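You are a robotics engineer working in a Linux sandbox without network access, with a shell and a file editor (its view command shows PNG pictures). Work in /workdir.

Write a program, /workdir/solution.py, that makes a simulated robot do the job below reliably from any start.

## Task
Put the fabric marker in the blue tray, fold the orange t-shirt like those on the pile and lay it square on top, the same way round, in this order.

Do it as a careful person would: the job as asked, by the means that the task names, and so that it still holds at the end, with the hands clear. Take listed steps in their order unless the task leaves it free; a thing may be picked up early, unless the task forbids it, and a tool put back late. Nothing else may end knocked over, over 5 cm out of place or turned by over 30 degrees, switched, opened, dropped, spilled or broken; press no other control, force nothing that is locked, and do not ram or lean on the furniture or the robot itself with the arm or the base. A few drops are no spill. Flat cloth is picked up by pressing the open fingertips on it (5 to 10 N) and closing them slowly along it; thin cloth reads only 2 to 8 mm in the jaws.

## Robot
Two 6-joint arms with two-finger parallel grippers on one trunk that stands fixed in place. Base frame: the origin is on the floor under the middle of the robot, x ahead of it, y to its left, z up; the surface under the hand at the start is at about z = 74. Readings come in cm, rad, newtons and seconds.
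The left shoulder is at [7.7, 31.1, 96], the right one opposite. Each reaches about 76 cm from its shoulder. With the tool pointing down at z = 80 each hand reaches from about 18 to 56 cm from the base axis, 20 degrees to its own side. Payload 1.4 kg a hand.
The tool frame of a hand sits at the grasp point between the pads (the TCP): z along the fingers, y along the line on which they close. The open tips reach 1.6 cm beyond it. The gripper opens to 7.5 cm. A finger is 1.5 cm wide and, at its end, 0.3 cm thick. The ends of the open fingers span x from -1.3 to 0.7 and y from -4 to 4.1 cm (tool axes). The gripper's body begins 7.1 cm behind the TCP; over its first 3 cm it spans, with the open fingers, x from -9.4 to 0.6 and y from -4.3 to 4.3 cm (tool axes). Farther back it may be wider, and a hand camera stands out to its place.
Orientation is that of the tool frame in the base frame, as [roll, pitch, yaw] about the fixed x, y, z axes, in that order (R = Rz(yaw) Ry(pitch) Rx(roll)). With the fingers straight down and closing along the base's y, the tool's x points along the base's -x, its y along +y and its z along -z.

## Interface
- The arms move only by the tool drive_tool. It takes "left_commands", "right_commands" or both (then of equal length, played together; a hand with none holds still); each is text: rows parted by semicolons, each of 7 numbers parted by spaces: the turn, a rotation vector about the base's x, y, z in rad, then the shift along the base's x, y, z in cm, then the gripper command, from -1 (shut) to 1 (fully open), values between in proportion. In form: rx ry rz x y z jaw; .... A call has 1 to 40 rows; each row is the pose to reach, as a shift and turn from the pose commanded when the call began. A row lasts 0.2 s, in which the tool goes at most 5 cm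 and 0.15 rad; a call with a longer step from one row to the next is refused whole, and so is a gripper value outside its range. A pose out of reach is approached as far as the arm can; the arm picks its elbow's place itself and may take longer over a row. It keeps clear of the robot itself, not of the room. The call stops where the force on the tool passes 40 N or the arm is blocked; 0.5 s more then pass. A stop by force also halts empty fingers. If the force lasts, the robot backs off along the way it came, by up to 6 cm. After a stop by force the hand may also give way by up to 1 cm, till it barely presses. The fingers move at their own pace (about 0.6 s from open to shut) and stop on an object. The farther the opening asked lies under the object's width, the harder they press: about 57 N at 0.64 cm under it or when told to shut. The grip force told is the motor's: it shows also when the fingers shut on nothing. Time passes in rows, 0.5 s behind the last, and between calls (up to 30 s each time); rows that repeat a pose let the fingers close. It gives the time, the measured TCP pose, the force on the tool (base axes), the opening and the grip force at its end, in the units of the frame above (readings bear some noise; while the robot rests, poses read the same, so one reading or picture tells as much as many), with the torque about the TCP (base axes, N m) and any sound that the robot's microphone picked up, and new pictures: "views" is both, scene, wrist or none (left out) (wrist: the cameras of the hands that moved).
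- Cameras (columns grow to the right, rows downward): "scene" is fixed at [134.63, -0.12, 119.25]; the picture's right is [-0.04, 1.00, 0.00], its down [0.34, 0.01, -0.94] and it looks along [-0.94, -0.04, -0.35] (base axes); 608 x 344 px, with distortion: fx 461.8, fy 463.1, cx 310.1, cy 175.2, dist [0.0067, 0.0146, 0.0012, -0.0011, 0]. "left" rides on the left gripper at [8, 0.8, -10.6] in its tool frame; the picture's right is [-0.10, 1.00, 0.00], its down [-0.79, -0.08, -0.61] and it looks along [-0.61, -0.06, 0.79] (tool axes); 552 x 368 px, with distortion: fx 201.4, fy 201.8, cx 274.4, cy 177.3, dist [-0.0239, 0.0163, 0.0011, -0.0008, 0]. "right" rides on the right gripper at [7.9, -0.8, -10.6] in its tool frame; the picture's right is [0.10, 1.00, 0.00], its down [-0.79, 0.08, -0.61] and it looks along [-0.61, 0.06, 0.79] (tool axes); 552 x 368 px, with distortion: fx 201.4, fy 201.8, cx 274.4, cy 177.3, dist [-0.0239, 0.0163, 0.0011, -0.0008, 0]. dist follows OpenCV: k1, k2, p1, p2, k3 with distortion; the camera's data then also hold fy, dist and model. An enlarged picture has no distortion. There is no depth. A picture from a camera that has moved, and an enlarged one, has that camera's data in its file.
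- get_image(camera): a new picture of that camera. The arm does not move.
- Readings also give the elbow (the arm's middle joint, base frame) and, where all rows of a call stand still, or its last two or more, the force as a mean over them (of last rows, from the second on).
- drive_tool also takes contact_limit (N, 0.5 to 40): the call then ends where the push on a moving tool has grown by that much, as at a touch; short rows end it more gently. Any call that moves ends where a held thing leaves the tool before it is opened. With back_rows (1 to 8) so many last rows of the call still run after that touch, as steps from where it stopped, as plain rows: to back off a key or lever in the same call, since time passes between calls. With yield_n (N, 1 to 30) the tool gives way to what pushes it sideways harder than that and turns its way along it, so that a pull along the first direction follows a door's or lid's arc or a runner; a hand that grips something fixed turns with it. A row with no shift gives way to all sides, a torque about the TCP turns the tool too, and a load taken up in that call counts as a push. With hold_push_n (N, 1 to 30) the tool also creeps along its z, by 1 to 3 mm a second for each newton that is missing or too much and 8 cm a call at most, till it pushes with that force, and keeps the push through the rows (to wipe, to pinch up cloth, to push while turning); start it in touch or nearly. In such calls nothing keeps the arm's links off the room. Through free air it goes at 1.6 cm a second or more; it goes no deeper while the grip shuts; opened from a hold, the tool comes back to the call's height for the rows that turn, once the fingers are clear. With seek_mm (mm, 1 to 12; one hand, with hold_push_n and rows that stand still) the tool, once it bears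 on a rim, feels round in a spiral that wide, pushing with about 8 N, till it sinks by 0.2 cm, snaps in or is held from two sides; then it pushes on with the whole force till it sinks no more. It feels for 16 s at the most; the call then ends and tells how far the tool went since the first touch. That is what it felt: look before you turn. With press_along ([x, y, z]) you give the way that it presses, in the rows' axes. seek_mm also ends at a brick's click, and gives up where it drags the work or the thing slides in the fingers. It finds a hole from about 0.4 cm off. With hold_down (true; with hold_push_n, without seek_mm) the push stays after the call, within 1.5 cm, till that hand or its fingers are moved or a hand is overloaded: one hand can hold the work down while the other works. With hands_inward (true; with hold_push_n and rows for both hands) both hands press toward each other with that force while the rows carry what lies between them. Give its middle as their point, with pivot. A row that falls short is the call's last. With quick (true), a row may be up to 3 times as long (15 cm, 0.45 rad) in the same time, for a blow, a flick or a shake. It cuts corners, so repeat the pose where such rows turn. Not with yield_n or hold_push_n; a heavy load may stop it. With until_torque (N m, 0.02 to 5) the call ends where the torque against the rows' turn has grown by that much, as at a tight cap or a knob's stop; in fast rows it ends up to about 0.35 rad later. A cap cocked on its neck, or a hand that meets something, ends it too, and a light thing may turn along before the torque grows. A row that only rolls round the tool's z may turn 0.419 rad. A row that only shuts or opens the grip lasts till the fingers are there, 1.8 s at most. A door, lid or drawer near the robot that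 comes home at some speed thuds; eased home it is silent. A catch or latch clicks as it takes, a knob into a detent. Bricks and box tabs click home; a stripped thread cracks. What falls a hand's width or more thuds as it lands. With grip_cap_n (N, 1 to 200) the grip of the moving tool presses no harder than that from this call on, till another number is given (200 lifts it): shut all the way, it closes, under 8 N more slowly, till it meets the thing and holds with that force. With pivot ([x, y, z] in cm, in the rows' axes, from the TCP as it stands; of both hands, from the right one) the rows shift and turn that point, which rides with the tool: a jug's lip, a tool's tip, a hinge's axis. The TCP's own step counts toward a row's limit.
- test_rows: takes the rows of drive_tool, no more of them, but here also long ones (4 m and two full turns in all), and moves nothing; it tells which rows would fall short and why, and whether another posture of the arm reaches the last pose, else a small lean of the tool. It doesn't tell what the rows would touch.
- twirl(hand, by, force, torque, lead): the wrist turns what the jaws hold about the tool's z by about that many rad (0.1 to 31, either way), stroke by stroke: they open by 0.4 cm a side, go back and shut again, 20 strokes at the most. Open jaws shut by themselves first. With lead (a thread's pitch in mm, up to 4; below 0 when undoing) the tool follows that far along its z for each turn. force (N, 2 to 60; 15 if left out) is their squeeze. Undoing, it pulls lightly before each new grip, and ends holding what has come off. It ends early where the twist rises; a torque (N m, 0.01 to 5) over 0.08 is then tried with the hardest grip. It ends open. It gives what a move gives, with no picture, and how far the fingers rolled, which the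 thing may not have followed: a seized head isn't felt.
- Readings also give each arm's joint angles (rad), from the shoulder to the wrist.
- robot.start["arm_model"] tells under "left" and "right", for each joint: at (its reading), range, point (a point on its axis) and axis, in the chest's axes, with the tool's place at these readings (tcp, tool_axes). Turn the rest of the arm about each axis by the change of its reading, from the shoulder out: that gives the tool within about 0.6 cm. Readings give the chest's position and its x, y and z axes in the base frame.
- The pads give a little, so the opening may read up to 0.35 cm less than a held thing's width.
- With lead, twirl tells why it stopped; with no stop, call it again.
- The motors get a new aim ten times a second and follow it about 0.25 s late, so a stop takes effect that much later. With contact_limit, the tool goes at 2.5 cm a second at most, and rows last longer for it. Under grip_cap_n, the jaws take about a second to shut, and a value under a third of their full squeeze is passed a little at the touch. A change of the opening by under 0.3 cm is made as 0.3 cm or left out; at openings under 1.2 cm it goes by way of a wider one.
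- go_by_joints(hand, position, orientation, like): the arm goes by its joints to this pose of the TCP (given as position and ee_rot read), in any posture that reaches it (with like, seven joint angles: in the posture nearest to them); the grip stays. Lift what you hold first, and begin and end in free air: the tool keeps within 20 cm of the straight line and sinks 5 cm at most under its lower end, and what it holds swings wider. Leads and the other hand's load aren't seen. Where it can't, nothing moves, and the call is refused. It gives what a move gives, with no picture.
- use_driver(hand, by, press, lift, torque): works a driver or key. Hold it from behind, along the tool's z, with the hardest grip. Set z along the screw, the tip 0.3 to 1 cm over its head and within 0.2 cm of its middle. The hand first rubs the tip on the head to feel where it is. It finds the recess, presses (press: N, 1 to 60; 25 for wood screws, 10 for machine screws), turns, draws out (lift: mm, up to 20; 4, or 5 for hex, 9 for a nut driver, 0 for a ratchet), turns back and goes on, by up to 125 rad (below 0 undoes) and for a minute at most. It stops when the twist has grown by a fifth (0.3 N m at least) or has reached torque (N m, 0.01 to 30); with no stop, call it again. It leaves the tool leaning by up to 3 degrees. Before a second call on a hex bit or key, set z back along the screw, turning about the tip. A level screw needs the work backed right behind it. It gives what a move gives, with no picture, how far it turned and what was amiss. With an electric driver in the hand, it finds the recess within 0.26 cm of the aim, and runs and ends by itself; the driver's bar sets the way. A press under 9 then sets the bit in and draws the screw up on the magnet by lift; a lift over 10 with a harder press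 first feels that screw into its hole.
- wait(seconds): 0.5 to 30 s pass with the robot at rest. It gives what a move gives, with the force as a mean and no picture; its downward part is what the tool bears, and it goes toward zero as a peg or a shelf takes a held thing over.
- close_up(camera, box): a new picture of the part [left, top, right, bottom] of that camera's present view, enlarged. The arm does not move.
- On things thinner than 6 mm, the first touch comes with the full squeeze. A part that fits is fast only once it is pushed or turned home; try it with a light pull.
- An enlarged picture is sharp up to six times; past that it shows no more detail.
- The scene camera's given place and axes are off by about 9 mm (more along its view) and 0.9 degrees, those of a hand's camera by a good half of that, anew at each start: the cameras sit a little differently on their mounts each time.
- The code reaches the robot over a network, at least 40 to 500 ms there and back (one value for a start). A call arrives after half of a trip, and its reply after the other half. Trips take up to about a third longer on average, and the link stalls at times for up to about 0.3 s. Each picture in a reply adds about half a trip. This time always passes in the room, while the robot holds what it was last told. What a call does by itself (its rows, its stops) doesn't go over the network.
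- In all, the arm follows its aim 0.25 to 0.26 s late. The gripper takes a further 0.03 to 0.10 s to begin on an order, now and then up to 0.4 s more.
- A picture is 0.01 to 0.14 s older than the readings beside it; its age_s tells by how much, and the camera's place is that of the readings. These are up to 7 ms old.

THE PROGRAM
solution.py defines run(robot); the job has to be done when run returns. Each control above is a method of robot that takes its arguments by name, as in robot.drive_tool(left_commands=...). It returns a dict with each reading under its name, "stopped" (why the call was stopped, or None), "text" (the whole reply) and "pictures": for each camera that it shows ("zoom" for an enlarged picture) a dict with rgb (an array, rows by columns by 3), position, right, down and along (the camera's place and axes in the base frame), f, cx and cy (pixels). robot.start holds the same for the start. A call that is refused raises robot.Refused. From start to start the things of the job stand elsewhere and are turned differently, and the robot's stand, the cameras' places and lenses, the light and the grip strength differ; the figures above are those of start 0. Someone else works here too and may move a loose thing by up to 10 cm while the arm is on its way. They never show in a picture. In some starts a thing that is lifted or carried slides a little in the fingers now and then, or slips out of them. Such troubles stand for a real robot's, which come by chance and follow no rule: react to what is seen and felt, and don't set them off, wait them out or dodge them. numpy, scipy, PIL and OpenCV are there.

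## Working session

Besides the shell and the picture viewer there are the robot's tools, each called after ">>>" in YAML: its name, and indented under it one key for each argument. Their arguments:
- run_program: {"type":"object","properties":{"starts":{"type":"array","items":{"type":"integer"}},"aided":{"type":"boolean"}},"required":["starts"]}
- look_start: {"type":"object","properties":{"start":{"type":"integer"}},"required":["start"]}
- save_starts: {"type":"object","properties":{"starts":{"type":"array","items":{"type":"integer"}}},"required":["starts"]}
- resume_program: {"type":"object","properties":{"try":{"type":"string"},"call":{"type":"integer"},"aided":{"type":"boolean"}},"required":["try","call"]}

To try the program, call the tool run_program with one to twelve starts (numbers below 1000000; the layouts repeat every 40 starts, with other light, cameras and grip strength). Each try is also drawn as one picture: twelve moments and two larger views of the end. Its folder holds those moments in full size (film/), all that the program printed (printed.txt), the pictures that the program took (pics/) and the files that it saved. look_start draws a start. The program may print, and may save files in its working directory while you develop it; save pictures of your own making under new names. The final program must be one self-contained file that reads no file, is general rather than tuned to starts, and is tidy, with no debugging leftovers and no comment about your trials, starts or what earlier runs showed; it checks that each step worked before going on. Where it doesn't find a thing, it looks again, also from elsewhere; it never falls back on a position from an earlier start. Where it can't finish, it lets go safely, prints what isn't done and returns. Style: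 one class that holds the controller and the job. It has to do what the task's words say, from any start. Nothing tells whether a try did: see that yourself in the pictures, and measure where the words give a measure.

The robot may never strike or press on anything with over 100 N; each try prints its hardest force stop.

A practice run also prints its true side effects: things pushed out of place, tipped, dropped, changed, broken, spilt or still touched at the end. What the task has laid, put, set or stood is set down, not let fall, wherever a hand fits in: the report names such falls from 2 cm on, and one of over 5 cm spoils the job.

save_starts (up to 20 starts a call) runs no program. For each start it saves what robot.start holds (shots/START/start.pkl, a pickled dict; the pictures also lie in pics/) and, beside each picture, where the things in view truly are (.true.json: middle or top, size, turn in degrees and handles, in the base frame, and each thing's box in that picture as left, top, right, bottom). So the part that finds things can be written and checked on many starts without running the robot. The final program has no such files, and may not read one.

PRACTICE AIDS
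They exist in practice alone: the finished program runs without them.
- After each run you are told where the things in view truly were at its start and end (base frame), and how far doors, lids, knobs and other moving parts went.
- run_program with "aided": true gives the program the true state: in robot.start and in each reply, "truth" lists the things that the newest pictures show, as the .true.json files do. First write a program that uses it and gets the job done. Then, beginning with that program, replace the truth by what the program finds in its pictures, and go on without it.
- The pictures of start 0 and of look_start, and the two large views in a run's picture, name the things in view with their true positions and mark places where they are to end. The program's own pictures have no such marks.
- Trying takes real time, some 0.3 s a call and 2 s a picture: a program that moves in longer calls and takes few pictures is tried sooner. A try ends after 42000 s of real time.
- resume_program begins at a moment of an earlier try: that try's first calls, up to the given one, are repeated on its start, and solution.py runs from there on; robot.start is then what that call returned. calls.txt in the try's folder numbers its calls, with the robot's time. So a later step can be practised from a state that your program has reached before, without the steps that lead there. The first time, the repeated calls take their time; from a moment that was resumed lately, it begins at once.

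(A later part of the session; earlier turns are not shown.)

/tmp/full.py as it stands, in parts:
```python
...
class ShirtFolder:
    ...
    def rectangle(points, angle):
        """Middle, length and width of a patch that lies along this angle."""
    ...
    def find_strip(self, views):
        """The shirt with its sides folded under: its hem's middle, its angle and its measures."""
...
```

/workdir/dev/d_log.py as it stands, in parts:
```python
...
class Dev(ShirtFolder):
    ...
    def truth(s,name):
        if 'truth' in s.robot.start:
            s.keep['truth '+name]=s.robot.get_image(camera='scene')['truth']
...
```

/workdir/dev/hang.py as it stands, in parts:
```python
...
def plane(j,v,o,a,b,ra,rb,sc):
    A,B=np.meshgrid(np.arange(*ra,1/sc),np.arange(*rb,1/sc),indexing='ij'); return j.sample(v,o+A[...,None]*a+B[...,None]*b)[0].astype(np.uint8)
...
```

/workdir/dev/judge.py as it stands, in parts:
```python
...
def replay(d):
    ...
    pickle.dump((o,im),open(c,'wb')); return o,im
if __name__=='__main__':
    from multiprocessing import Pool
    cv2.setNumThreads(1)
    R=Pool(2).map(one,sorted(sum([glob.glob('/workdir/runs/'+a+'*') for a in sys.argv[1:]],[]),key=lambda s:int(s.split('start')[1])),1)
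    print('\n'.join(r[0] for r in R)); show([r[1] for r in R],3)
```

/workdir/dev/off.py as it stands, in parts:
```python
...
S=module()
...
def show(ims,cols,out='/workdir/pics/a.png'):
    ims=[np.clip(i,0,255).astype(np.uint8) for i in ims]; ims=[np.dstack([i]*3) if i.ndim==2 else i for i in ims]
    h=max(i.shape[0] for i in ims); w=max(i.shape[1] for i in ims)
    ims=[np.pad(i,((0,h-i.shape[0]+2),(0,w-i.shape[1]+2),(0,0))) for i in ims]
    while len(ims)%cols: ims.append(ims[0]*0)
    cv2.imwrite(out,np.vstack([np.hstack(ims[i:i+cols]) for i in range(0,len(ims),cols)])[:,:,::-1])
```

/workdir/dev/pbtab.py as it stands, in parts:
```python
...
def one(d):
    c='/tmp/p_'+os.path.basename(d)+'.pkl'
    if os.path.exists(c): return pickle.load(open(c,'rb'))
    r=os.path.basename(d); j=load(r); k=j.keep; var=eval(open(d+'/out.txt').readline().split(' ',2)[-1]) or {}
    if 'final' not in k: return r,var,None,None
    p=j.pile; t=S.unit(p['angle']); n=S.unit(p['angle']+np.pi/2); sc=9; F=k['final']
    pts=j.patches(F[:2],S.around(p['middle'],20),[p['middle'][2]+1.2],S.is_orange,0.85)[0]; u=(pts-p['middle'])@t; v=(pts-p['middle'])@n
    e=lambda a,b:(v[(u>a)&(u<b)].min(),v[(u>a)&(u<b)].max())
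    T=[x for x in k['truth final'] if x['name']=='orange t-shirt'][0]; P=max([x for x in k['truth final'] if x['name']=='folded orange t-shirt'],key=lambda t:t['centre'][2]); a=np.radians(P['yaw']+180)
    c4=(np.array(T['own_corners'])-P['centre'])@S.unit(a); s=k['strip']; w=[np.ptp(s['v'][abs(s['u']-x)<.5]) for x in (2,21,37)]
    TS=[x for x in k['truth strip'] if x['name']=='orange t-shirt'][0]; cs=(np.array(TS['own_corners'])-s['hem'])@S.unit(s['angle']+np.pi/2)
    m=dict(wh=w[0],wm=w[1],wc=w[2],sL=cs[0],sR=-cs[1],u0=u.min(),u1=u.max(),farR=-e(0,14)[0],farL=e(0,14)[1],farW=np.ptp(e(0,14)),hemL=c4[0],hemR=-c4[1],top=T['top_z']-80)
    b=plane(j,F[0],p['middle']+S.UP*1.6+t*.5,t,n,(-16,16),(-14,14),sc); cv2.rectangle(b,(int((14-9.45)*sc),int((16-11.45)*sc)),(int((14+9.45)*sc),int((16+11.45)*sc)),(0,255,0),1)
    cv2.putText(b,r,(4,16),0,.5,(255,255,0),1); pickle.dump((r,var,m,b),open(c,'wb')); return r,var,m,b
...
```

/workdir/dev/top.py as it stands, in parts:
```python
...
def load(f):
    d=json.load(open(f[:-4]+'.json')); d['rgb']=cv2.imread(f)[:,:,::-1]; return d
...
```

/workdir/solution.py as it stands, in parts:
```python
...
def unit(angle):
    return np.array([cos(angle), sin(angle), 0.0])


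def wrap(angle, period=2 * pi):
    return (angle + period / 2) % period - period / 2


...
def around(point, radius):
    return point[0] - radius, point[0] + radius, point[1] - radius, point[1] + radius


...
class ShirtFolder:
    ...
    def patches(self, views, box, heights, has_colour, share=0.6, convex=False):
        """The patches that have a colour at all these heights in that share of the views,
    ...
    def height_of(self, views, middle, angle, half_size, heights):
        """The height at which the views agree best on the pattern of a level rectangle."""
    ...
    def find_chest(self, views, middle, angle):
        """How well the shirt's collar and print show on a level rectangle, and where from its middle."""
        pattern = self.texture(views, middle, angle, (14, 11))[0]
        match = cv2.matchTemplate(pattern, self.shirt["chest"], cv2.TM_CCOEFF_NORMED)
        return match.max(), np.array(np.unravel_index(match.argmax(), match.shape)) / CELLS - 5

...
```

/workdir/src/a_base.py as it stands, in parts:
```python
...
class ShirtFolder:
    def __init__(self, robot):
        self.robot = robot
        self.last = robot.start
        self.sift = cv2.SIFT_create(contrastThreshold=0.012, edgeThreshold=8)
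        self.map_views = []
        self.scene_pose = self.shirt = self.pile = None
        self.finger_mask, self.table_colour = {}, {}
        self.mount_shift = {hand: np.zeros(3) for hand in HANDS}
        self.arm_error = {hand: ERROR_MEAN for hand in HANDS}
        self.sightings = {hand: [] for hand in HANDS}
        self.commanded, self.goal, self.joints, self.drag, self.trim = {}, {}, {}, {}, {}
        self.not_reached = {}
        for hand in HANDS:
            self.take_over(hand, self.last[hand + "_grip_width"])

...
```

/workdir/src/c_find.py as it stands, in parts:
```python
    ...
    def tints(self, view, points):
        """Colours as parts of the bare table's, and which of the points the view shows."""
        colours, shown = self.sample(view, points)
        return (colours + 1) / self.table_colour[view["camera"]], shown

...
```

```bash
cd /workdir/dev; export OMP_NUM_THREADS=1 OPENBLAS_NUM_THREADS=1; python3 judge.py 056; cp ../pics/a.png ../pics/j056.png; python3 strips.py 056; cp ../pics/a.png ../pics/s056.png
```

```text
056_start248 pile u -11.2 11.6 v -9.3 9.3 | with shirt u -10.9 11.9 v -9.1 11.1 | top +3.5 like 0.92 off +1.2 +1.2
056_start250 pile u -12.2 11.2 v -9.6 9.3 | with shirt u -10.9 12.7 v -9.3 9.4 | top +3.8 like 0.88 off +1.5 +1.2
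056_start251 pile u -12.3 11.2 v -9.6 9.4 | with shirt u -11.0 12.0 v -9.2 9.1 | top +3.2 like 0.91 off +1.2 -0.2
056_start252 pile u -11.9 11.4 v -9.2 9.1 | with shirt u -11.0 12.1 v -8.7 10.4 | top +3.5 like 0.90 off +1.2 +0.8
056_start253 pile u -11.5 11.2 v -9.2 9.1 | with shirt u -11.2 12.2 v -8.8 10.4 | top +3.8 like 0.86 off +1.2 +1.2
056_start254 pile u -11.3 11.3 v -9.2 9.2 | with shirt u -11.4 11.7 v -9.5 8.9 | top +3.5 like 0.89 off +1.5 +0.8
056_start258 pile u -11.4 11.3 v -9.1 9.2 | with shirt u -11.0 12.2 v -8.8 9.7 | top +3.5 like 0.87 off +1.5 +0.8
056_start259 pile u -12.7 11.6 v -9.8 9.3 | with shirt u -11.0 12.0 v -9.5 10.3 | top +3.0 like 0.85 off +1.5 +1.5
056_start260 pile u -12.8 11.4 v -9.6 9.3 | with shirt u -11.0 11.9 v -8.7 9.6 | top +3.2 like 0.91 off +1.2 +1.2
056_start261 pile u -11.6 11.2 v -9.4 9.4 | with shirt u -10.8 12.1 v -8.8 10.7 | top +4.0 like 0.79 off +1.2 +1.2
056_start262 pile u -11.4 11.2 v -9.2 9.1 | with shirt u -10.9 12.4 v -9.6 11.0 | top +2.5 like 0.93 off +1.5 +0.5
056_start263 pile u -12.5 11.4 v -9.2 9.2 | with shirt u -11.0 11.3 v -8.5 10.3 | top +3.5 like 0.92 off +0.8 +1.0
056_start248 w17.2 R[-7.8 -8.1 -8.2 -8.5 -8.6 -8.5 -8.2 -7.2] L[8.6 8.5 8.2 7.9 8.6 8.5 8.2 7.4]
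056_start250 w18.1 R[-8.6 -8.6 -8.5 -8.9 -9.1 -9.  -8.6 -7.1] L[9.3 9.4 8.6 8.4 8.9 8.9 8.6 8. ]
056_start251 w16.7 R[-7.7 -7.8 -7.8 -8.  -8.4 -8.3 -8.1 -8.2] L[8.7 8.1 7.7 7.7 8.1 8.1 8.3 7.4]
056_start252 w17.4 R[-7.7 -8.  -8.2 -8.5 -8.5 -8.6 -8.4 -7.4] L[8.4 8.5 7.9 8.7 8.6 8.6 8.6 7.2]
056_start253 w17.3 R[-8.3 -8.3 -8.4 -8.5 -8.7 -8.5 -8.  -6.7] L[9.2 9.1 8.9 8.3 8.4 8.5 8.3 7.6]
056_start254 w17.3 R[-8.  -8.1 -8.3 -8.5 -8.7 -8.5 -8.4 -8.1] L[9.1 8.5 7.8 7.8 8.5 8.5 8.4 7.6]
056_start258 w17.6 R[-7.9 -8.2 -8.5 -8.8 -8.9 -8.5 -8.1 -6.6] L[9.6 9.1 8.3 8.2 8.6 8.7 8.4 7.4]
056_start259 w18.0 R[-8.1 -8.4 -8.7 -8.9 -9.2 -8.9 -8.7 -7.6] L[10.8  9.2  8.8  8.4  9.   8.8  8.7  8.5]
056_start260 w17.9 R[-8.2 -8.3 -8.7 -9.1 -9.2 -8.8 -8.4 -6.9] L[9.3 8.8 8.4 8.4 8.9 8.7 8.7 7.6]
056_start261 w17.9 R[-8.  -8.3 -8.5 -9.  -9.  -8.5 -8.  -7. ] L[9.5 9.2 9.  8.7 8.8 8.6 8.4 8.2]
056_start262 w17.6 R[-7.9 -8.3 -8.6 -8.8 -8.9 -8.6 -8.1 -7.6] L[10.5 10.1  8.4  8.2  8.8  8.4  8.6  7.4]
056_start263 w17.9 R[-8.3 -8.7 -8.8 -9.  -9.  -8.7 -8.3 -7.1] L[10.4  9.2  8.3  8.   8.8  8.7  8.5  6.9]
```

View /workdir/pics/j056.png

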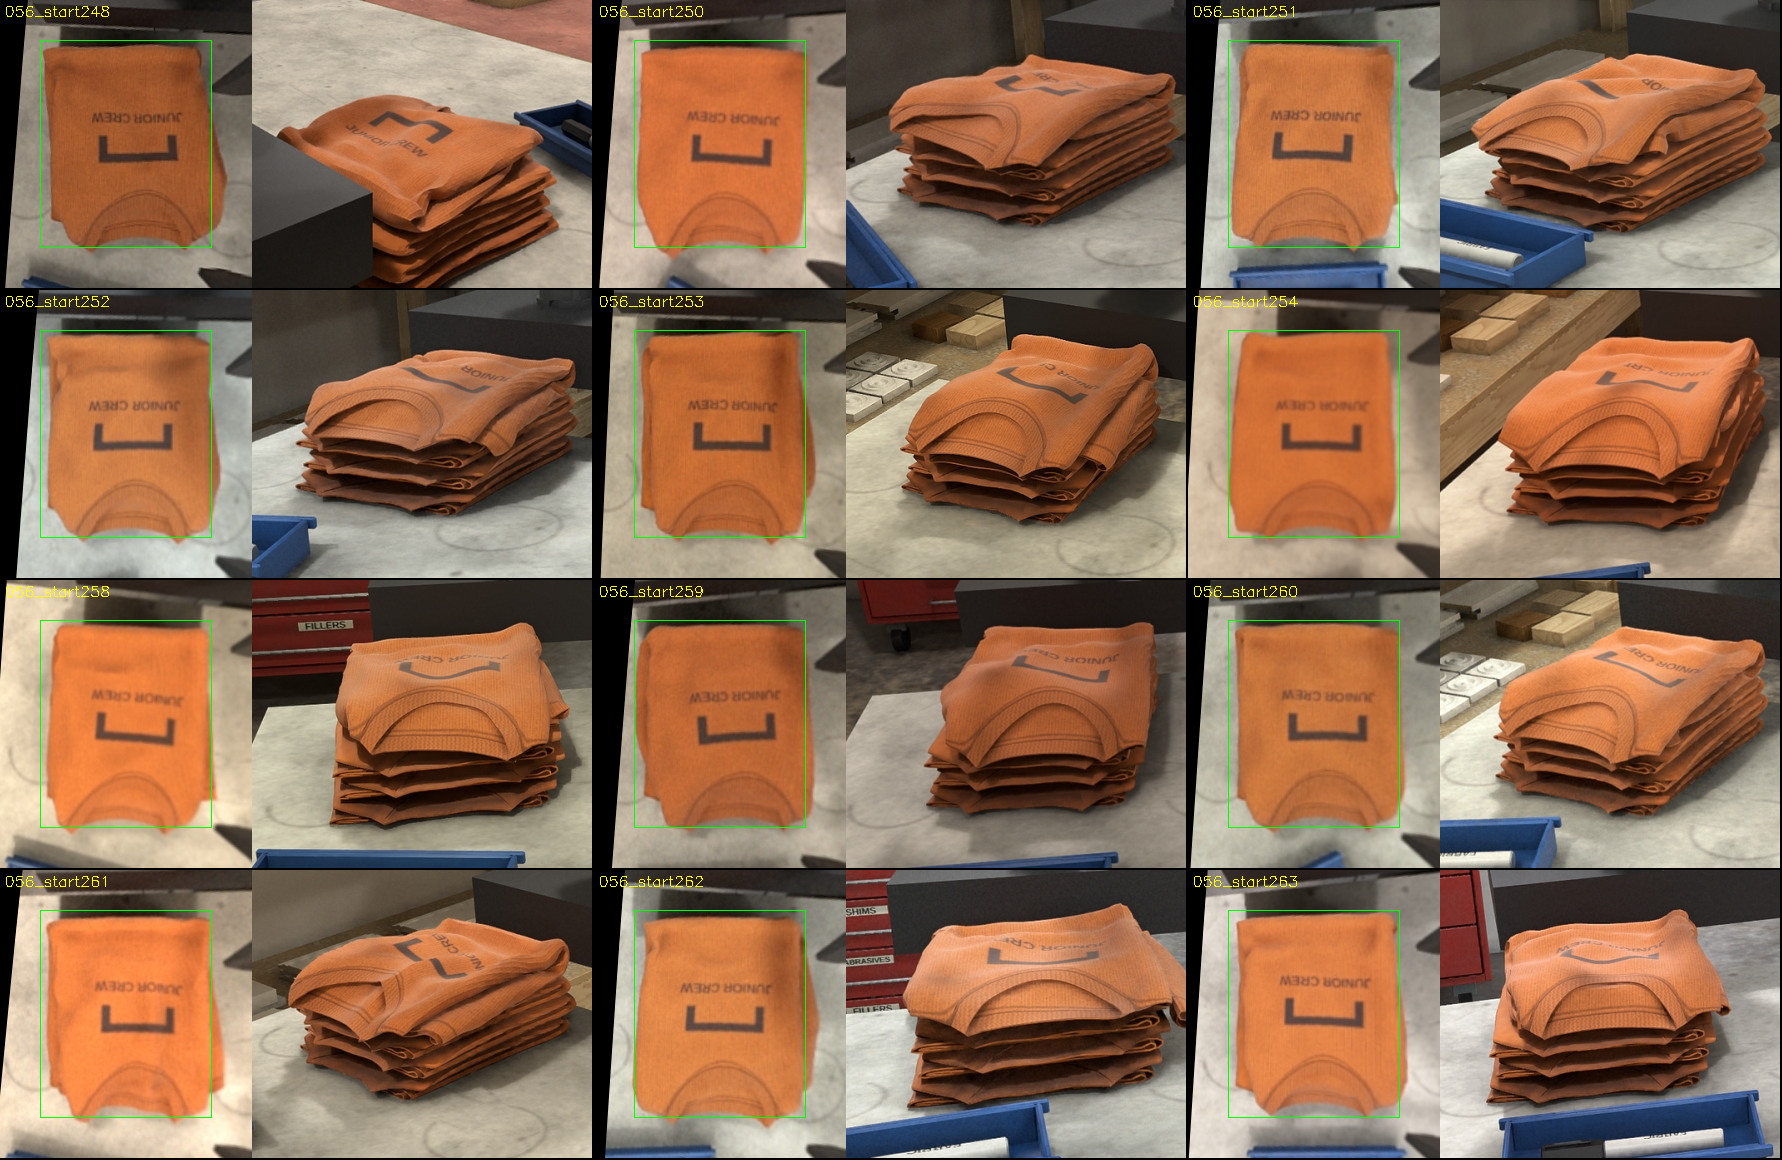

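View /workdir/pics/s056.png

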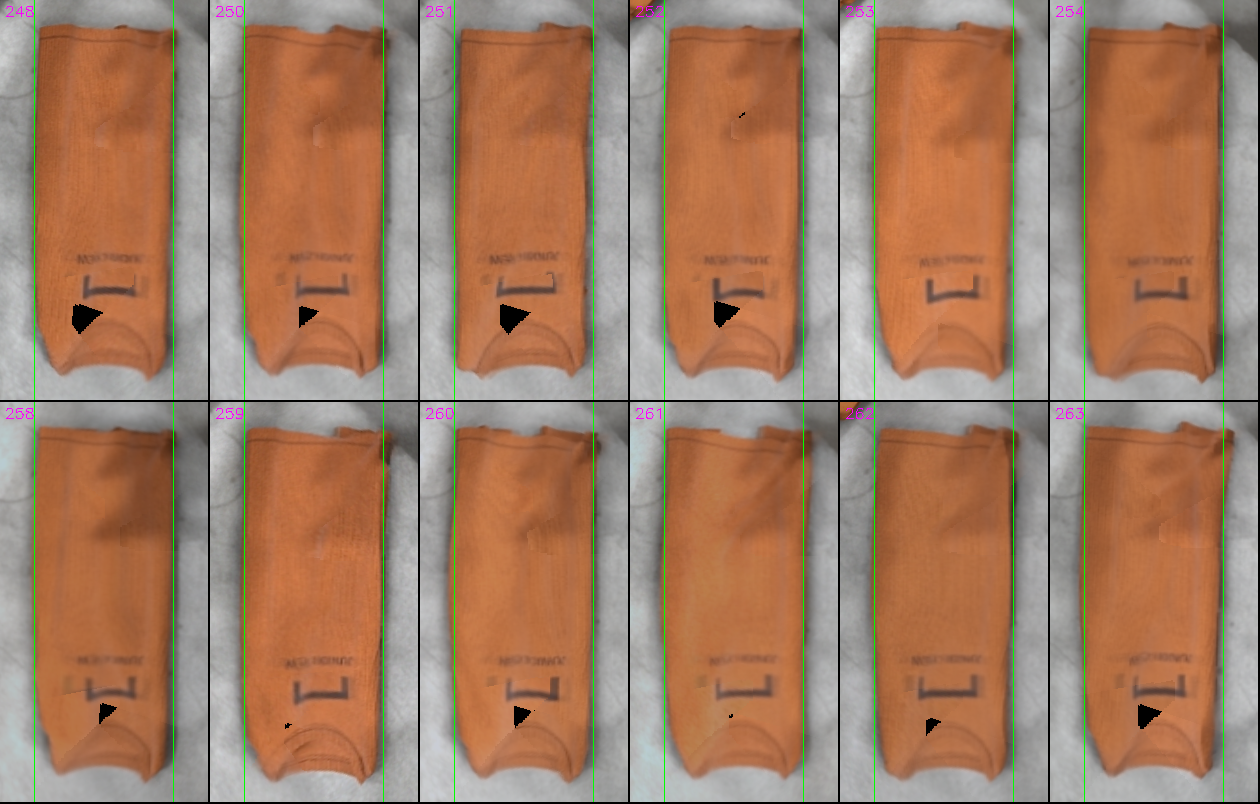

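```bash
cd /workdir/dev; export OMP_NUM_THREADS=1 OPENBLAS_NUM_THREADS=1; diff ../solution.py final_056.py && echo same; cat > lat.py <<'E'
"""outline of the laid shirt in the true pile's frame, by bands along it"""
from judge import *
def one(d):
    c='/tmp/l_'+os.path.basename(d)+'.pkl'
    if os.path.exists(c): return pickle.load(open(c,'rb'))
    j,V=replay(d); p=j.pile; t=S.unit(p['angle']); n=S.unit(p['angle']+np.pi/2); k=int(d.split('start')[1])
    last=max(i for i in range(2,len(V)) if [v['camera'] for v in V[i-2:i+1]]==['right','right','scene']); F=V[last-2:last+1]
    pts=j.patches(F[:2],S.around(p['middle'],20),[p['middle'][2]+1.2],S.is_orange,0.85)[0]; u=(pts-p['middle'])@t; v=(pts-p['middle'])@n
    P=max([x for x in truth(k)['folded orange t-shirt']],key=lambda t:t['centre'][2]); a=np.radians(P['yaw']+90)
    top=j.height_of(F,p['middle'],p['angle'],(8,7),p['middle'][2]+np.arange(-1,6,.25))[0]; lk=j.find_chest(F,np.r_[p['middle'][:2],top],p['angle'])
    e=lambda a,b:(v[(u>a)&(u<b)].min(),v[(u>a)&(u<b)].max())
    r=(os.path.basename(d),[p['middle'][1],np.degrees(p['angle']),np.degrees(S.wrap(p['angle']-a)),(p['middle']-P['centre'])@n,*e(-12,-5),*e(-5,2),*e(2,14),u.min(),u.max(),lk[1][1]])
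    pickle.dump(r,open(c,'wb')); return r
if __name__=='__main__':
    from multiprocessing import Pool
    cv2.setNumThreads(1)
    print(' '*14,' '.join(a.rjust(5) for a in 'y ang dang dv nR nL mR mL fR fL u0 u1 chest'.split()))
    for a in sys.argv[1:]:
        R=sorted(Pool(2).map(one,glob.glob('/workdir/runs/'+a+'*'),1),key=lambda r:r[1][0])
        for n,x in R: print(n.ljust(14),' '.join('%5.1f'%y for y in x))
        X=np.array([x for n,x in R]); print('median'.ljust(14),' '.join('%5.1f'%y for y in np.median(X,0)))
E
python3 lat.py 047 053 056
```

```text
same
                   y   ang  dang    dv    nR    nL    mR    mL    fR    fL    u0    u1 chest
047_start145   -38.1  -1.5  -0.5  -0.3  -8.5   8.1  -9.0   9.3  -9.4   9.8 -10.9  12.4   0.5
047_start137   -37.7   2.7   0.7  -0.4  -8.0   8.1  -8.4   8.5  -8.7   8.5 -11.3  12.0  -0.8
047_start151   -37.6   1.1   1.1  -0.3  -9.1   8.6  -9.5  10.2  -9.9  10.2 -11.0  12.9   0.8
047_start146   -37.5   1.5   1.5  -0.0  -9.0   8.2  -9.3   8.5  -9.5   8.8 -10.8  11.9  -0.8
047_start122   -37.4   6.9   0.9  -0.1  -8.8   8.2 -10.0   8.5 -10.6   8.5 -11.2  12.0  -1.0
047_start127   -37.0  -0.9   1.1  -0.2  -9.8   9.2 -10.3  10.0 -10.0  10.6 -10.8  12.3   1.2
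047_start134   -36.9   3.7   0.7   0.2  -8.5   8.2  -9.9   8.6 -10.6   9.1 -11.0  12.1  -0.5
047_start124   -36.8   0.9   0.9  -0.2  -9.2   8.1  -9.2   9.0  -9.0  10.2 -10.7  11.9   0.2
047_start157   -36.3  10.2   0.2  -0.2  -9.5   8.2  -9.5   8.9  -9.5   9.7 -10.9  11.7   0.0
047_start155   -35.9   0.3   0.3   0.1  -8.7   8.0  -8.8   9.2  -8.8   9.2 -11.0  12.0   0.5
047_start123   -32.3   0.0   2.0  -0.1  -9.8   8.8 -10.5   9.2 -10.8  10.5 -10.8  12.8  -0.2
047_start135   -31.6   6.6   1.6  -0.4  -9.5   8.3 -10.0   8.9 -10.2   9.5 -10.9  12.3  -1.0
median         -37.0   1.3   0.9  -0.2  -9.1   8.2  -9.5   8.9  -9.7   9.6 -10.9  12.1  -0.1
053_start177   -37.9   2.5   0.5  -0.6  -8.9   8.1  -8.9   9.2  -9.2   9.4 -11.0  12.5   0.0
053_start162   -37.5   6.7   0.7  -0.2  -9.5   8.1 -10.3   8.4 -10.8   8.5 -11.5  11.9  -0.2
053_start191   -37.2   1.7   1.7   0.1  -8.6   8.5  -9.6   8.7 -10.6   8.7 -11.0  11.8   0.0
053_start167   -37.0  -1.8   0.2  -0.3  -9.2   8.1  -9.3   9.1  -9.4   9.5 -10.8  12.4   0.0
053_start164   -36.7   0.0   0.0  -0.1  -9.5   8.2  -9.8   8.5  -9.8   8.8 -11.0  12.2  -0.2
053_start176   -35.3   6.3   0.3  -0.2  -9.5   8.4 -10.5   8.5 -11.2   8.6 -10.9  12.4  -0.2
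053_start166   -34.6   5.1   0.1   0.6  -8.6   8.5  -9.2   8.6  -9.9   8.6 -11.5  12.2  -0.5
053_start169   -33.6   5.1   2.1  -1.0 -10.6   8.5 -10.3   9.7 -10.8  10.4 -11.0  11.7   1.2
053_start163   -32.8  -0.9   1.1  -0.6  -7.8   8.4  -8.6   9.0  -8.5   9.1 -10.8  17.3   0.5
053_start160   -32.6   3.0   2.0  -0.2  -9.3   8.3  -9.9   8.5  -9.9   8.5 -11.0  12.7   0.0
053_start165   -31.7  -3.2   1.8   0.2 -10.2   8.6 -10.1   8.8 -10.1   9.1 -11.3  11.8   0.5
053_start175   -31.3   6.3   1.3  -0.1  -8.9   8.3  -9.6   9.0  -9.7   9.1 -10.8  12.1  -0.8
median         -34.9   2.7   0.9  -0.2  -9.3   8.4  -9.7   8.8  -9.9   8.9 -11.0  12.2   0.0
056_start254   -37.1   3.8   0.8   0.0  -8.4   8.4  -9.1   8.9  -9.5   8.9 -11.4  11.7   0.8
056_start258   -35.6   6.6   1.6   0.4  -8.2   9.1  -8.5   9.4  -8.8   9.7 -11.0  12.2   0.8
056_start263   -35.2  -5.5   1.5   0.0  -8.5   8.8  -8.3  10.0  -8.3  10.3 -11.0  11.3   1.0
056_start250   -34.5  -4.1   0.9  -0.2  -8.8   9.4  -9.1   9.3  -9.3   9.1 -10.9  12.7   1.2
056_start261   -34.3  -1.1   0.9  -0.1  -8.7   9.1  -8.8  10.3  -8.7  10.7 -10.8  12.1   1.2
056_start260   -33.7  -3.9   1.1  -0.5  -8.7   9.1  -8.6   9.1  -8.5   9.6 -11.0  11.9   1.2
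056_start259   -33.5  -5.7   1.3  -0.7  -9.4   9.3  -9.5   9.7  -9.1  10.3 -11.0  12.0   1.5
056_start248   -33.1   2.7  -0.3   0.2  -9.1   8.8  -8.8  10.4  -8.5  11.1 -10.9  11.9   1.2
056_start251   -32.9  -4.4   0.6  -0.4  -8.4   8.6  -8.7   8.6  -9.2   9.1 -11.0  12.0  -0.2
056_start253   -31.8   1.7   0.7  -0.2  -8.8   8.9  -8.6  10.2  -8.4  10.4 -11.2  12.2   1.2
056_start262   -31.0   3.8   0.8  -0.5  -8.4   9.6  -9.1  11.0  -9.6  10.6 -10.9  12.4   0.5
056_start252   -30.2   1.3   1.3  -0.2  -8.6   9.1  -8.5  10.0  -8.7  10.4 -11.0  12.1   0.8
median         -33.6   0.1   0.9  -0.2  -8.6   9.1  -8.8   9.8  -8.8  10.3 -11.0  12.1   1.1
```

```bash
cd /workdir/runs; for k in 248 253 250 263; do echo "== $k"; awk '{printf "%s:%s ", $2, substr($4,1,5)}' 056_start$k/calls.txt; echo; done; cat 056_start248/pics/000_scene.json | head -c 300
```

```text
== 248
4.4:drive 4.5:get_i 4.7:get_i 9.3:drive 9.4:get_i 9.5:get_i 13.9:drive 14.0:get_i 14.2:get_i 19.1:drive 19.2:get_i 19.4:get_i 23.2:drive 23.3:get_i 23.4:get_i 23.6:close 23.8:close 39.7:drive 39.8:get_i 41.4:drive 43.9:drive 45.3:drive 46.9:drive 53.9:drive 56.4:drive 58.4:drive 60.3:drive 60.4:get_i 65.0:drive 65.2:close 65.3:close 72.4:drive 72.5:get_i 74.0:drive 76.5:drive 77.9:drive 79.3:drive 85.4:drive 85.5:close 88.3:drive 90.2:drive 92.0:drive 92.1:get_i 97.6:drive 97.7:close 97.9:close 104.2:drive 104.3:get_i 104.8:get_i 105.3:test_ 105.4:test_ 105.5:test_ 108.4:drive 109.2:drive 118.6:drive 120.2:drive 121.7:drive 127.8:drive 133.3:drive 135.4:drive 141.0:drive 142.9:drive 144.7:drive 149.3:drive 149.4:get_i 156.8:drive 156.9:get_i 157.3:get_i 157.9:close 162.2:drive 164.2:drive 174.0:drive 175.6:drive 179.1:drive 184.3:drive 188.6:drive 191.1:drive 193.0:drive 199.1:drive 202.0:drive 202.1:get_i 208.3:drive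 208.4:get_i 212.8:drive 212.9:close 218.5:drive 218.6:get_i 219.1:get_i 224.1:drive 224.2:get_i 224.7:get_i 229.6:drive 229.7:get_i 230.2:get_i 235.4:drive 235.6:get_i 236.1:get_i 240.2:drive 240.3:get_i 240.9:get_i 241.4:close 241.6:close 
== 253
4.6:drive 4.9:get_i 5.3:get_i 10.2:drive 10.5:get_i 10.9:get_i 15.6:drive 15.9:get_i 16.4:get_i 21.6:drive 21.9:get_i 22.4:get_i 26.4:drive 26.7:get_i 27.1:get_i 27.6:close 28.1:close 44.9:drive 45.1:get_i 46.8:drive 49.4:drive 51.1:drive 53.4:drive 53.6:get_i 58.2:drive 58.5:close 58.9:close 63.6:drive 63.9:get_i 65.7:drive 68.3:drive 69.9:drive 71.5:drive 76.9:drive 79.5:drive 81.7:drive 83.8:drive 84.1:get_i 88.8:drive 89.1:close 89.5:close 96.9:drive 97.3:get_i 99.0:drive 101.7:drive 103.4:drive 105.0:drive 111.6:drive 112.0:close 115.0:drive 117.3:drive 119.4:drive 119.7:get_i 126.0:drive 126.3:close 126.8:close 133.7:drive 134.1:get_i 134.8:get_i 135.5:test_ 135.8:test_ 136.1:test_ 139.2:drive 140.2:drive 149.4:drive 151.2:drive 152.8:drive 159.2:drive 165.2:drive 167.3:drive 173.1:drive 175.2:drive 177.3:drive 182.1:drive 182.4:get_i 190.2:drive 190.5:get_i 191.2:get_i 192.1:close 196.6:drive 198.4:drive 208.0:drive 209.8:drive 213.5:drive 218.7:drive 223.6:drive 226.3:drive 228.4:drive 234.8:drive 237.8:drive 238.2:get_i 244.6:drive 244.9:get_i 249.5:drive 249.7:close 
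== 250
4.4:drive 4.7:get_i 5.1:get_i 9.9:drive 10.1:get_i 10.5:get_i 15.1:drive 15.4:get_i 15.8:get_i 21.1:drive 21.4:get_i 21.8:get_i 25.8:drive 26.0:get_i 26.4:get_i 26.8:close 27.2:close 42.7:drive 42.9:get_i 44.8:drive 47.4:drive 49.1:drive 50.9:drive 55.8:drive 58.4:drive 60.6:drive 62.6:drive 62.9:get_i 67.6:drive 67.8:close 68.3:close 75.5:drive 75.8:get_i 77.7:drive 80.2:drive 81.8:drive 83.4:drive 89.9:drive 90.2:close 93.2:drive 95.3:drive 97.5:drive 97.8:get_i 103.1:drive 103.3:close 103.8:close 110.3:drive 110.6:get_i 111.4:get_i 112.1:test_ 112.3:test_ 112.6:test_ 115.7:drive 116.6:drive 131.3:drive 133.1:drive 135.1:drive 136.1:drive 142.0:drive 143.8:drive 145.4:drive 151.7:drive 157.8:drive 159.9:drive 165.4:drive 167.4:drive 169.4:drive 174.2:drive 174.4:get_i 182.1:drive 182.4:get_i 183.2:get_i 183.9:close 188.4:drive 190.2:drive 200.2:drive 202.0:drive 205.5:drive 210.7:drive 215.1:drive 217.8:drive 220.4:drive 226.8:drive 229.9:drive 230.2:get_i 236.7:drive 236.9:get_i 241.4:drive 241.7:close 
== 263
4.3:drive 4.3:get_i 4.4:get_i 8.9:drive 9.0:get_i 9.1:get_i 13.4:drive 13.4:get_i 13.5:get_i 18.4:drive 18.5:get_i 18.5:get_i 22.2:drive 22.3:get_i 22.4:get_i 22.4:close 22.5:close 38.2:drive 38.3:get_i 40.6:drive 43.0:drive 44.4:drive 45.8:drive 50.6:drive 53.0:drive 55.0:drive 56.8:drive 56.9:get_i 61.6:drive 61.6:close 61.7:close 68.8:drive 68.9:get_i 70.4:drive 72.8:drive 74.2:drive 75.6:drive 84.3:drive 85.3:drive 85.3:close 88.0:drive 90.0:drive 91.7:drive 91.8:get_i 96.7:drive 96.8:close 96.9:close 103.5:drive 103.5:get_i 104.0:get_i 104.3:test_ 104.4:test_ 104.4:test_ 107.2:drive 108.0:drive 117.7:drive 119.3:drive 120.7:drive 126.9:drive 132.3:drive 134.1:drive 139.7:drive 141.5:drive 143.3:drive 147.8:drive 147.9:get_i 155.2:drive 155.3:get_i 155.8:get_i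 156.3:close 160.4:drive 162.2:drive 167.6:drive 169.2:drive 172.4:drive 177.4:drive 181.9:drive 184.5:drive 186.8:drive 193.1:drive 195.7:drive 195.7:get_i 201.8:drive 201.8:get_i 206.2:drive 206.3:close 
{"position": [-13.08, -76.85, 109.9], "right": [0.7584, -0.6518, 0.0], "down": [-0.1651, -0.1922, -0.9674], "along": [0.6305, 0.7337, -0.2534], "f": 461.8, "cx": 310.1, "cy": 175.2, "fy": 463.1, "dist": [0.0067, 0.0146, 0.0012, -0.0011, 0], "model": "radial", "age_s": 0.1}
```

View /workdir/runs/056_start262/film.png

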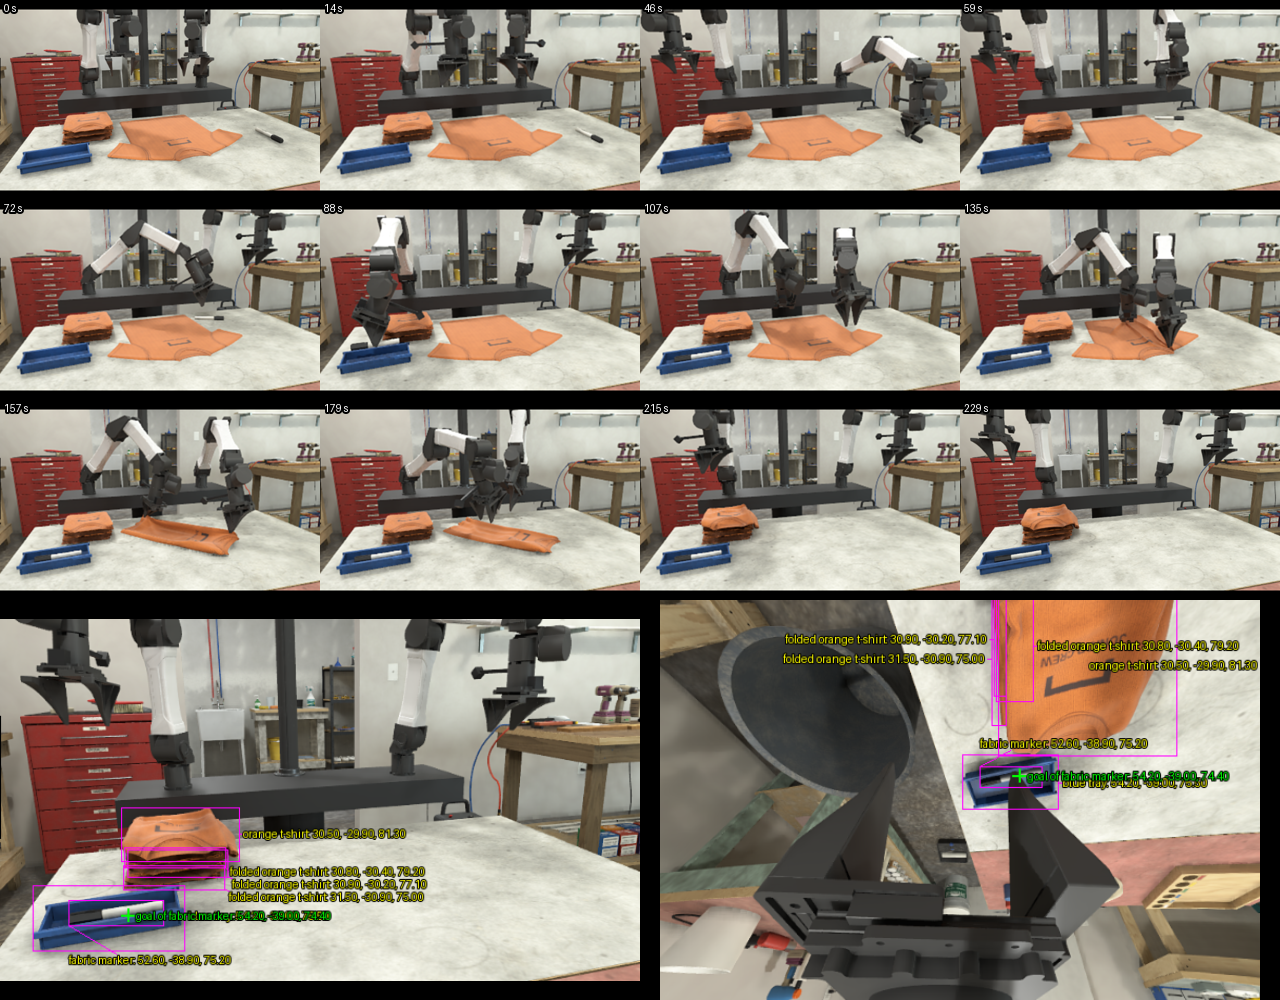

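```bash
cd /workdir/dev; python3 - <<'E'
import pickle
d=pickle.load(open('/workdir/runs/050_start134/state.pkl','rb'))
for t in d['keep']['truth final']: print(t)
for t in d['keep']['truth strip']:
    if t['name']=='orange t-shirt': print(t)
E
ls ../runs/056_start262/film ../runs/056_start262; cat hang.py | head -30
```

```text
{'name': 'fabric marker', 'centre': [58.0, -36.3, 75.2], 'size': [13.6, 2.0, 1.7], 'yaw': -66.0, 'tilt': 0, 'foot_top_z': [74.4, 76.1]}
{'name': 'blue tray', 'top': [58.7, -36.7, 74.4], 'size': [17.0, 7.0], 'yaw': -67.0}
{'name': 'orange t-shirt', 'centre': [31.2, -37.5, 81.7], 'corners': [[40.8, -26.5, 81.9], [20.8, -30.6, 82.0], [22.4, -46.9, 81.8], [42.1, -44.4, 82.0]], 'top_z': 83.9, 'own_corners': [[40.3, -32.1, 80.7], [41.6, -44.4, 81.2], [35.8, -38.0, 81.3], [37.4, -42.3, 82.1]], 'lies_open': 0.27, 'neck': [42.0, -35.4, 80.4]}
{'name': 'folded orange t-shirt', 'centre': [31.5, -37.1, 79.2], 'size': [18.9, 22.9, 2.1], 'yaw': -87.0, 'tilt': 0, 'foot_top_z': [78.2, 80.2]}
{'name': 'folded orange t-shirt', 'centre': [31.6, -36.8, 77.1], 'size': [18.9, 22.9, 2.1], 'yaw': -86.0, 'tilt': 0, 'foot_top_z': [75.8, 78.3]}
{'name': 'folded orange t-shirt', 'centre': [32.3, -37.5, 75.0], 'size': [18.9, 22.9, 2.1], 'yaw': -88.0, 'tilt': 0, 'foot_top_z': [73.8, 76.2]}
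{'name': 'blue tray', 'centre': [58.7, -36.7, 75.5], 'size': [20.0, 10.0, 3.0], 'yaw': -67.0, 'tilt': 0, 'foot_top_z': [74.0, 77.0]}
{'name': 'orange t-shirt', 'centre': [44.7, 3.8, 74.8], 'corners': [[54.0, 23.4, 74.6], [22.4, -4.9, 75.5], [33.7, -18.1, 74.4], [63.4, 14.9, 74.2]], 'top_z': 77.1, 'own_corners': [[26.8, -11.1, 74.2], [30.5, -14.7, 74.2], [48.1, 15.1, 74.1], [55.7, 8.8, 75.0]], 'lies_open': 0.5, 'neck': [58.7, 18.0, 74.2]}
../runs/056_start262:
calls.txt
film
film.png
pics
printed.txt
solution.py

../runs/056_start262/film:
00_0s.png
01_14s.png
02_46s.png
03_59s.png
04_72s.png
05_88s.png
06_107s.png
07_135s.png
08_157s.png
09_179s.png
10_215s.png
11_229s.png
"""hang.py run... : hanging shirt rectified, and final top view with the pile's outline"""
import sys,pickle,cv2,numpy as np,re; sys.path.insert(0,'/workdir/dev')
from off import S
def load(r):
    j=S.ShirtFolder.__new__(S.ShirtFolder); j.__dict__.update(pickle.load(open(f'/workdir/runs/{r}/state.pkl','rb'))); j.sift=cv2.SIFT_create(contrastThreshold=0.012,edgeThreshold=8); return j
def plane(j,v,o,a,b,ra,rb,sc):
    A,B=np.meshgrid(np.arange(*ra,1/sc),np.arange(*rb,1/sc),indexing='ij'); return j.sample(v,o+A[...,None]*a+B[...,None]*b)[0].astype(np.uint8)
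if __name__=='__main__':
  rows=[]
  for r in sys.argv[1:]:
    j=load(r); p=j.pile; t=S.unit(p['angle']); n=S.unit(p['angle']+np.pi/2); sc=11; Z=j.keep['zooms']
    im=plane(j,Z[-3],p['middle']+t*(p['length']/2+.9+j.P['start']),-S.UP,n,(-28,4),(-16,16),sc)
    for y in(-9.45,0,9.45): cv2.line(im,(int((16+y)*sc),0),(int((16+y)*sc),400),(0,255,0),1)
    cv2.line(im,(0,28*sc),(400,28*sc),(0,255,0),1)
    ims=[im]
    for v in j.keep['final']:
        im=plane(j,v,p['middle']+S.UP*1.2+t*.5,t,n,(-16,16),(-16,16),sc); cv2.rectangle(im,(int((16-9.45)*sc),int((16-11.45)*sc)),(int((16+9.45)*sc),int((16+11.45)*sc)),(0,255,0),1); ims.append(im)
    im=np.hstack(ims); cv2.putText(im,r,(4,16),0,.5,(255,255,0),1); rows.append(im)
  cv2.imwrite('/workdir/pics/a.png',np.vstack(rows)[...,::-1])
```

```bash
cd /workdir/dev; export OMP_NUM_THREADS=1 OPENBLAS_NUM_THREADS=1; cat > lat.py <<'E'
"""outline of the laid shirt in the true pile's frame; each side from the camera that is nearest above it"""
from judge import *
def final(d):
    c='/tmp/f_'+os.path.basename(d)+'.pkl'
    if not os.path.exists(c):
        j,V=replay(d); last=max(i for i in range(2,len(V)) if [v['camera'] for v in V[i-2:i+1]]==['right','right','scene'])
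        i=max(i for i in range(3,len(V)-1) if [v['camera'] for v in V[i-3:i+2]]==['right','left','right','scene','right'])
        st=j.find_strip(V[i-2:i+1]); F=V[last-2:last+1]
        for v in F: v.pop('specks',None)
        pickle.dump(({a:b for a,b in j.__dict__.items() if a in('pile','shirt','finger_mask','table_colour')},F,st),open(c,'wb'))
    D,F,st=pickle.load(open(c,'rb')); j=S.ShirtFolder.__new__(S.ShirtFolder); j.__dict__.update(D); return j,F,st
def one(d):
    j,F,st=final(d); p=j.pile; k=int(d.split('start')[1])
    P=max([x for x in truth(k)['folded orange t-shirt']],key=lambda t:t['centre'][2]); a=np.radians(P['yaw']+90); t=S.unit(a); n=S.unit(a+np.pi/2); m=np.r_[P['centre'][:2],p['middle'][2]]
    E=[]
    for v in F[:2]:
        pts=j.patches([v],S.around(m,17),[m[2]+1.0],S.is_orange,0.85)[0]; E.append(((pts-m)@t,(pts-m)@n))
    e=lambda a,b:(E[0][1][(E[0][0]>a)&(E[0][0]<b)].min(),E[1][1][(E[1][0]>a)&(E[1][0]<b)].max())
    sl=st['v'][st['u']<8]
    r=[m[1],np.degrees(a),(F[0]['place']-m)@n,(F[1]['place']-m)@n,*e(-12,-5),*e(-5,2),*e(2,14),max(E[0][0].min(),E[1][0].min()),min(E[0][0].max(),E[1][0].max()),st['width'],sl.min(),sl.max()]
    sc=8; A=plane(j,F[0],m+S.UP*1.2,t,n,(-14,15),(-14,0),sc); B=plane(j,F[1],m+S.UP*1.2,t,n,(-14,15),(0,14),sc); im=np.ascontiguousarray(np.hstack([A,B]))
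    cv2.rectangle(im,(int((14-9.45)*sc),int((14-11.45)*sc)),(int((14+9.45)*sc),int((14+11.45)*sc)),(0,255,0),1); cv2.putText(im,os.path.basename(d).replace('start',''),(4,12),0,.45,(255,255,0),1)
    return os.path.basename(d),r,im
if __name__=='__main__':
    from multiprocessing import Pool
    cv2.setNumThreads(1); ims=[]
    print(' '*14,' '.join(a.rjust(5) for a in 'y ang c0 c1 nR nL mR mL fR fL u0 u1 sw sR sL'.split()))
    for a in sys.argv[1:]:
        R=sorted(Pool(2).map(one,glob.glob('/workdir/runs/'+a+'*'),1),key=lambda r:r[0]); ims+=[r[2] for r in R]
        for n,x,_ in R: print(n.ljust(14),' '.join('%5.1f'%y for y in x))
        X=np.array([r[1] for r in R]); print('median'.ljust(14),' '.join('%5.1f'%y for y in np.median(X,0)))
    show(ims,6)
E
python3 lat.py 047 053 056
```

```text
                   y   ang    c0    c1    nR    nL    mR    mL    fR    fL    u0    u1    sw    sR    sL
047_start122   -37.2   6.0  -1.5   6.1  -9.0   8.2 -10.3   8.6 -10.7   8.9 -11.9  11.4  17.3  -8.1   9.5
047_start123   -32.2  -2.0  -2.5   5.2 -10.0   8.6 -10.2   9.3 -10.8  10.9  -9.6  13.8  18.9  -8.5  10.0
047_start124   -36.6   0.0  -1.5   6.0  -9.8   8.2  -9.5   9.0  -9.0  10.0 -11.2  11.2  17.4  -8.2   9.9
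047_start127   -36.8  -2.0  -2.2   5.8 -10.2   9.3 -10.4  10.1  -9.9  10.7 -12.7  10.7  18.7  -8.9  11.3
047_start134   -37.1   3.0  -1.2   6.4  -8.4   8.6  -9.9   9.0 -10.4   9.4 -11.0  12.5  17.0  -7.8   9.3
047_start135   -31.3   5.0  -1.8   4.6 -10.0   8.0 -10.4   8.7 -10.5   9.4 -10.5  12.7  17.0  -8.6   9.5
047_start137   -37.2   2.0  -2.1   5.5  -8.8   8.2  -9.1   8.5  -9.1   8.6 -12.5  10.8  15.9  -8.1   8.6
047_start145   -37.8  -1.0  -2.8   6.0  -8.9   8.2  -9.5   9.0  -9.9   9.4 -11.6  11.7  17.0  -7.8   8.6
047_start146   -37.5   0.0  -2.0   6.6  -9.2   8.2  -9.2   8.8  -9.2   9.0 -10.2  12.8  17.2  -8.8  10.0
047_start151   -37.3   0.0  -2.6   6.5  -9.5   8.2  -9.8  10.0 -10.0  10.0 -11.0  12.8  17.3  -8.5   9.7
047_start155   -36.0   0.0  -2.3   6.4  -8.8   8.5  -8.8   9.5  -8.8   9.5 -12.5  10.5  17.5  -8.0   9.3
047_start157   -36.0  10.0  -1.6   6.2  -9.7   8.1  -9.8   8.9  -9.7   9.5 -11.4  11.4  18.1  -8.4  10.3
median         -37.0   0.0  -2.1   6.0  -9.4   8.2  -9.8   9.0  -9.9   9.5 -11.3  11.5  17.3  -8.3   9.6
053_start160   -32.4   1.0  -2.3   5.5  -9.7   8.1  -9.8   8.7  -9.9   8.9 -10.3  13.4  17.3  -7.8   9.6
053_start162   -37.2   6.0  -1.0   5.3  -9.8   8.1 -10.5   8.5 -10.9   8.7 -11.7  11.5  17.4  -8.6   8.7
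053_start163   -32.2  -2.0  -2.8   4.4  -8.8   7.8  -9.4   8.4  -9.2   8.9 -10.0  17.0  17.5  -8.1   8.7
053_start164   -36.6   0.0  -1.4   5.6  -9.8   8.2 -10.0   8.8  -9.8   8.8 -11.8  11.5  17.7  -8.1  10.3
053_start165   -32.0  -5.0  -2.1   4.9 -10.2   8.6 -10.1   9.2  -9.7   9.6 -11.7  11.4  17.9  -8.8   9.5
053_start166   -35.1   5.0  -1.1   6.7  -8.1   9.1  -9.0   9.5  -9.3   9.7 -12.7  11.2  16.9  -8.0   8.9
053_start167   -36.8  -2.0  -3.1   6.3  -9.6   8.1  -9.7   9.1  -9.7   9.5 -12.6  10.5  17.4  -8.7  10.1
053_start169   -32.7   3.0  -3.2   4.8 -11.9   7.4 -11.5   8.9 -11.4   9.9 -10.3  12.1  19.0  -8.6  10.8
053_start175   -31.3   5.0  -1.5   5.0  -9.3   8.4  -9.7   9.0  -9.7   9.2 -10.3  12.4  16.6  -8.5   8.7
053_start176   -35.1   6.0  -1.5   6.1  -9.8   8.3 -11.0   8.6 -11.5   8.8 -10.9  12.5  17.8  -8.6   9.6
053_start177   -37.2   2.0  -1.7   4.7  -9.6   7.8  -9.6   8.7  -9.7   8.9 -12.8  11.0  16.8  -8.0   8.8
053_start191   -37.3   0.0  -1.4   6.2  -8.8   8.2  -9.2   8.8 -10.0   9.2 -10.2  13.0  17.3  -8.0   9.0
median         -35.1   1.5  -1.6   5.4  -9.6   8.2  -9.7   8.8  -9.7   9.1 -11.3  11.8  17.4  -8.3   9.3
056_start248   -33.3   3.0  -0.9   5.9  -8.9   9.5  -8.6  11.2  -8.3  11.4 -12.0  10.8  17.2  -8.1   8.6
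056_start250   -34.4  -5.0  -2.5   4.9  -9.2   9.2  -9.4   9.1  -9.4   9.0 -12.0  11.8  18.1  -8.6   9.5
056_start251   -32.6  -5.0  -2.4   4.3  -8.8   8.2  -9.2   8.6  -9.5   8.8 -11.9  11.0  16.7  -7.8   8.7
056_start252   -30.0   0.0  -2.2   4.3  -9.0   9.0  -8.8  10.2  -8.8  10.2 -12.2  10.5  17.4  -8.1   8.6
056_start253   -31.5   1.0  -3.0   5.6  -9.1   9.3  -8.8  10.5  -8.9  10.5 -12.8  10.6  17.3  -8.4   9.2
056_start254   -37.1   3.0  -2.1   6.4  -8.5   8.4  -9.1   9.0  -9.4   9.0 -11.0  12.1  17.3  -8.2   9.3
056_start258   -35.9   5.0  -2.4   7.6  -8.1   9.4  -8.2  10.1  -8.3  10.3 -12.1  11.1  17.6  -8.4   9.6
056_start259   -32.8  -7.0  -2.5   3.7 -10.2   8.4 -10.3   9.1  -9.8   9.7 -10.8  12.4  18.0  -8.6  10.8
056_start260   -33.3  -5.0  -3.1   5.0  -9.5   8.5  -9.0   9.0  -8.9   9.3 -12.3  10.8  17.9  -8.4   9.3
056_start261   -34.2  -2.0  -2.5   5.8  -8.8   9.1  -9.0  10.3  -8.9  10.8 -10.9  12.2  17.9  -8.3   9.5
056_start262   -30.4   3.0  -2.6   4.8  -9.0   9.5  -9.9  10.8 -10.2  10.4 -11.8  11.5  17.6  -8.5  10.5
056_start263   -35.3  -7.0  -2.4   5.9  -8.8   8.9  -8.6  10.3  -8.6  10.7 -12.2  10.2  17.9  -8.7  10.4
median         -33.3  -1.0  -2.5   5.3  -8.9   9.0  -9.0  10.2  -8.9  10.3 -12.0  11.1  17.6  -8.4   9.4
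```

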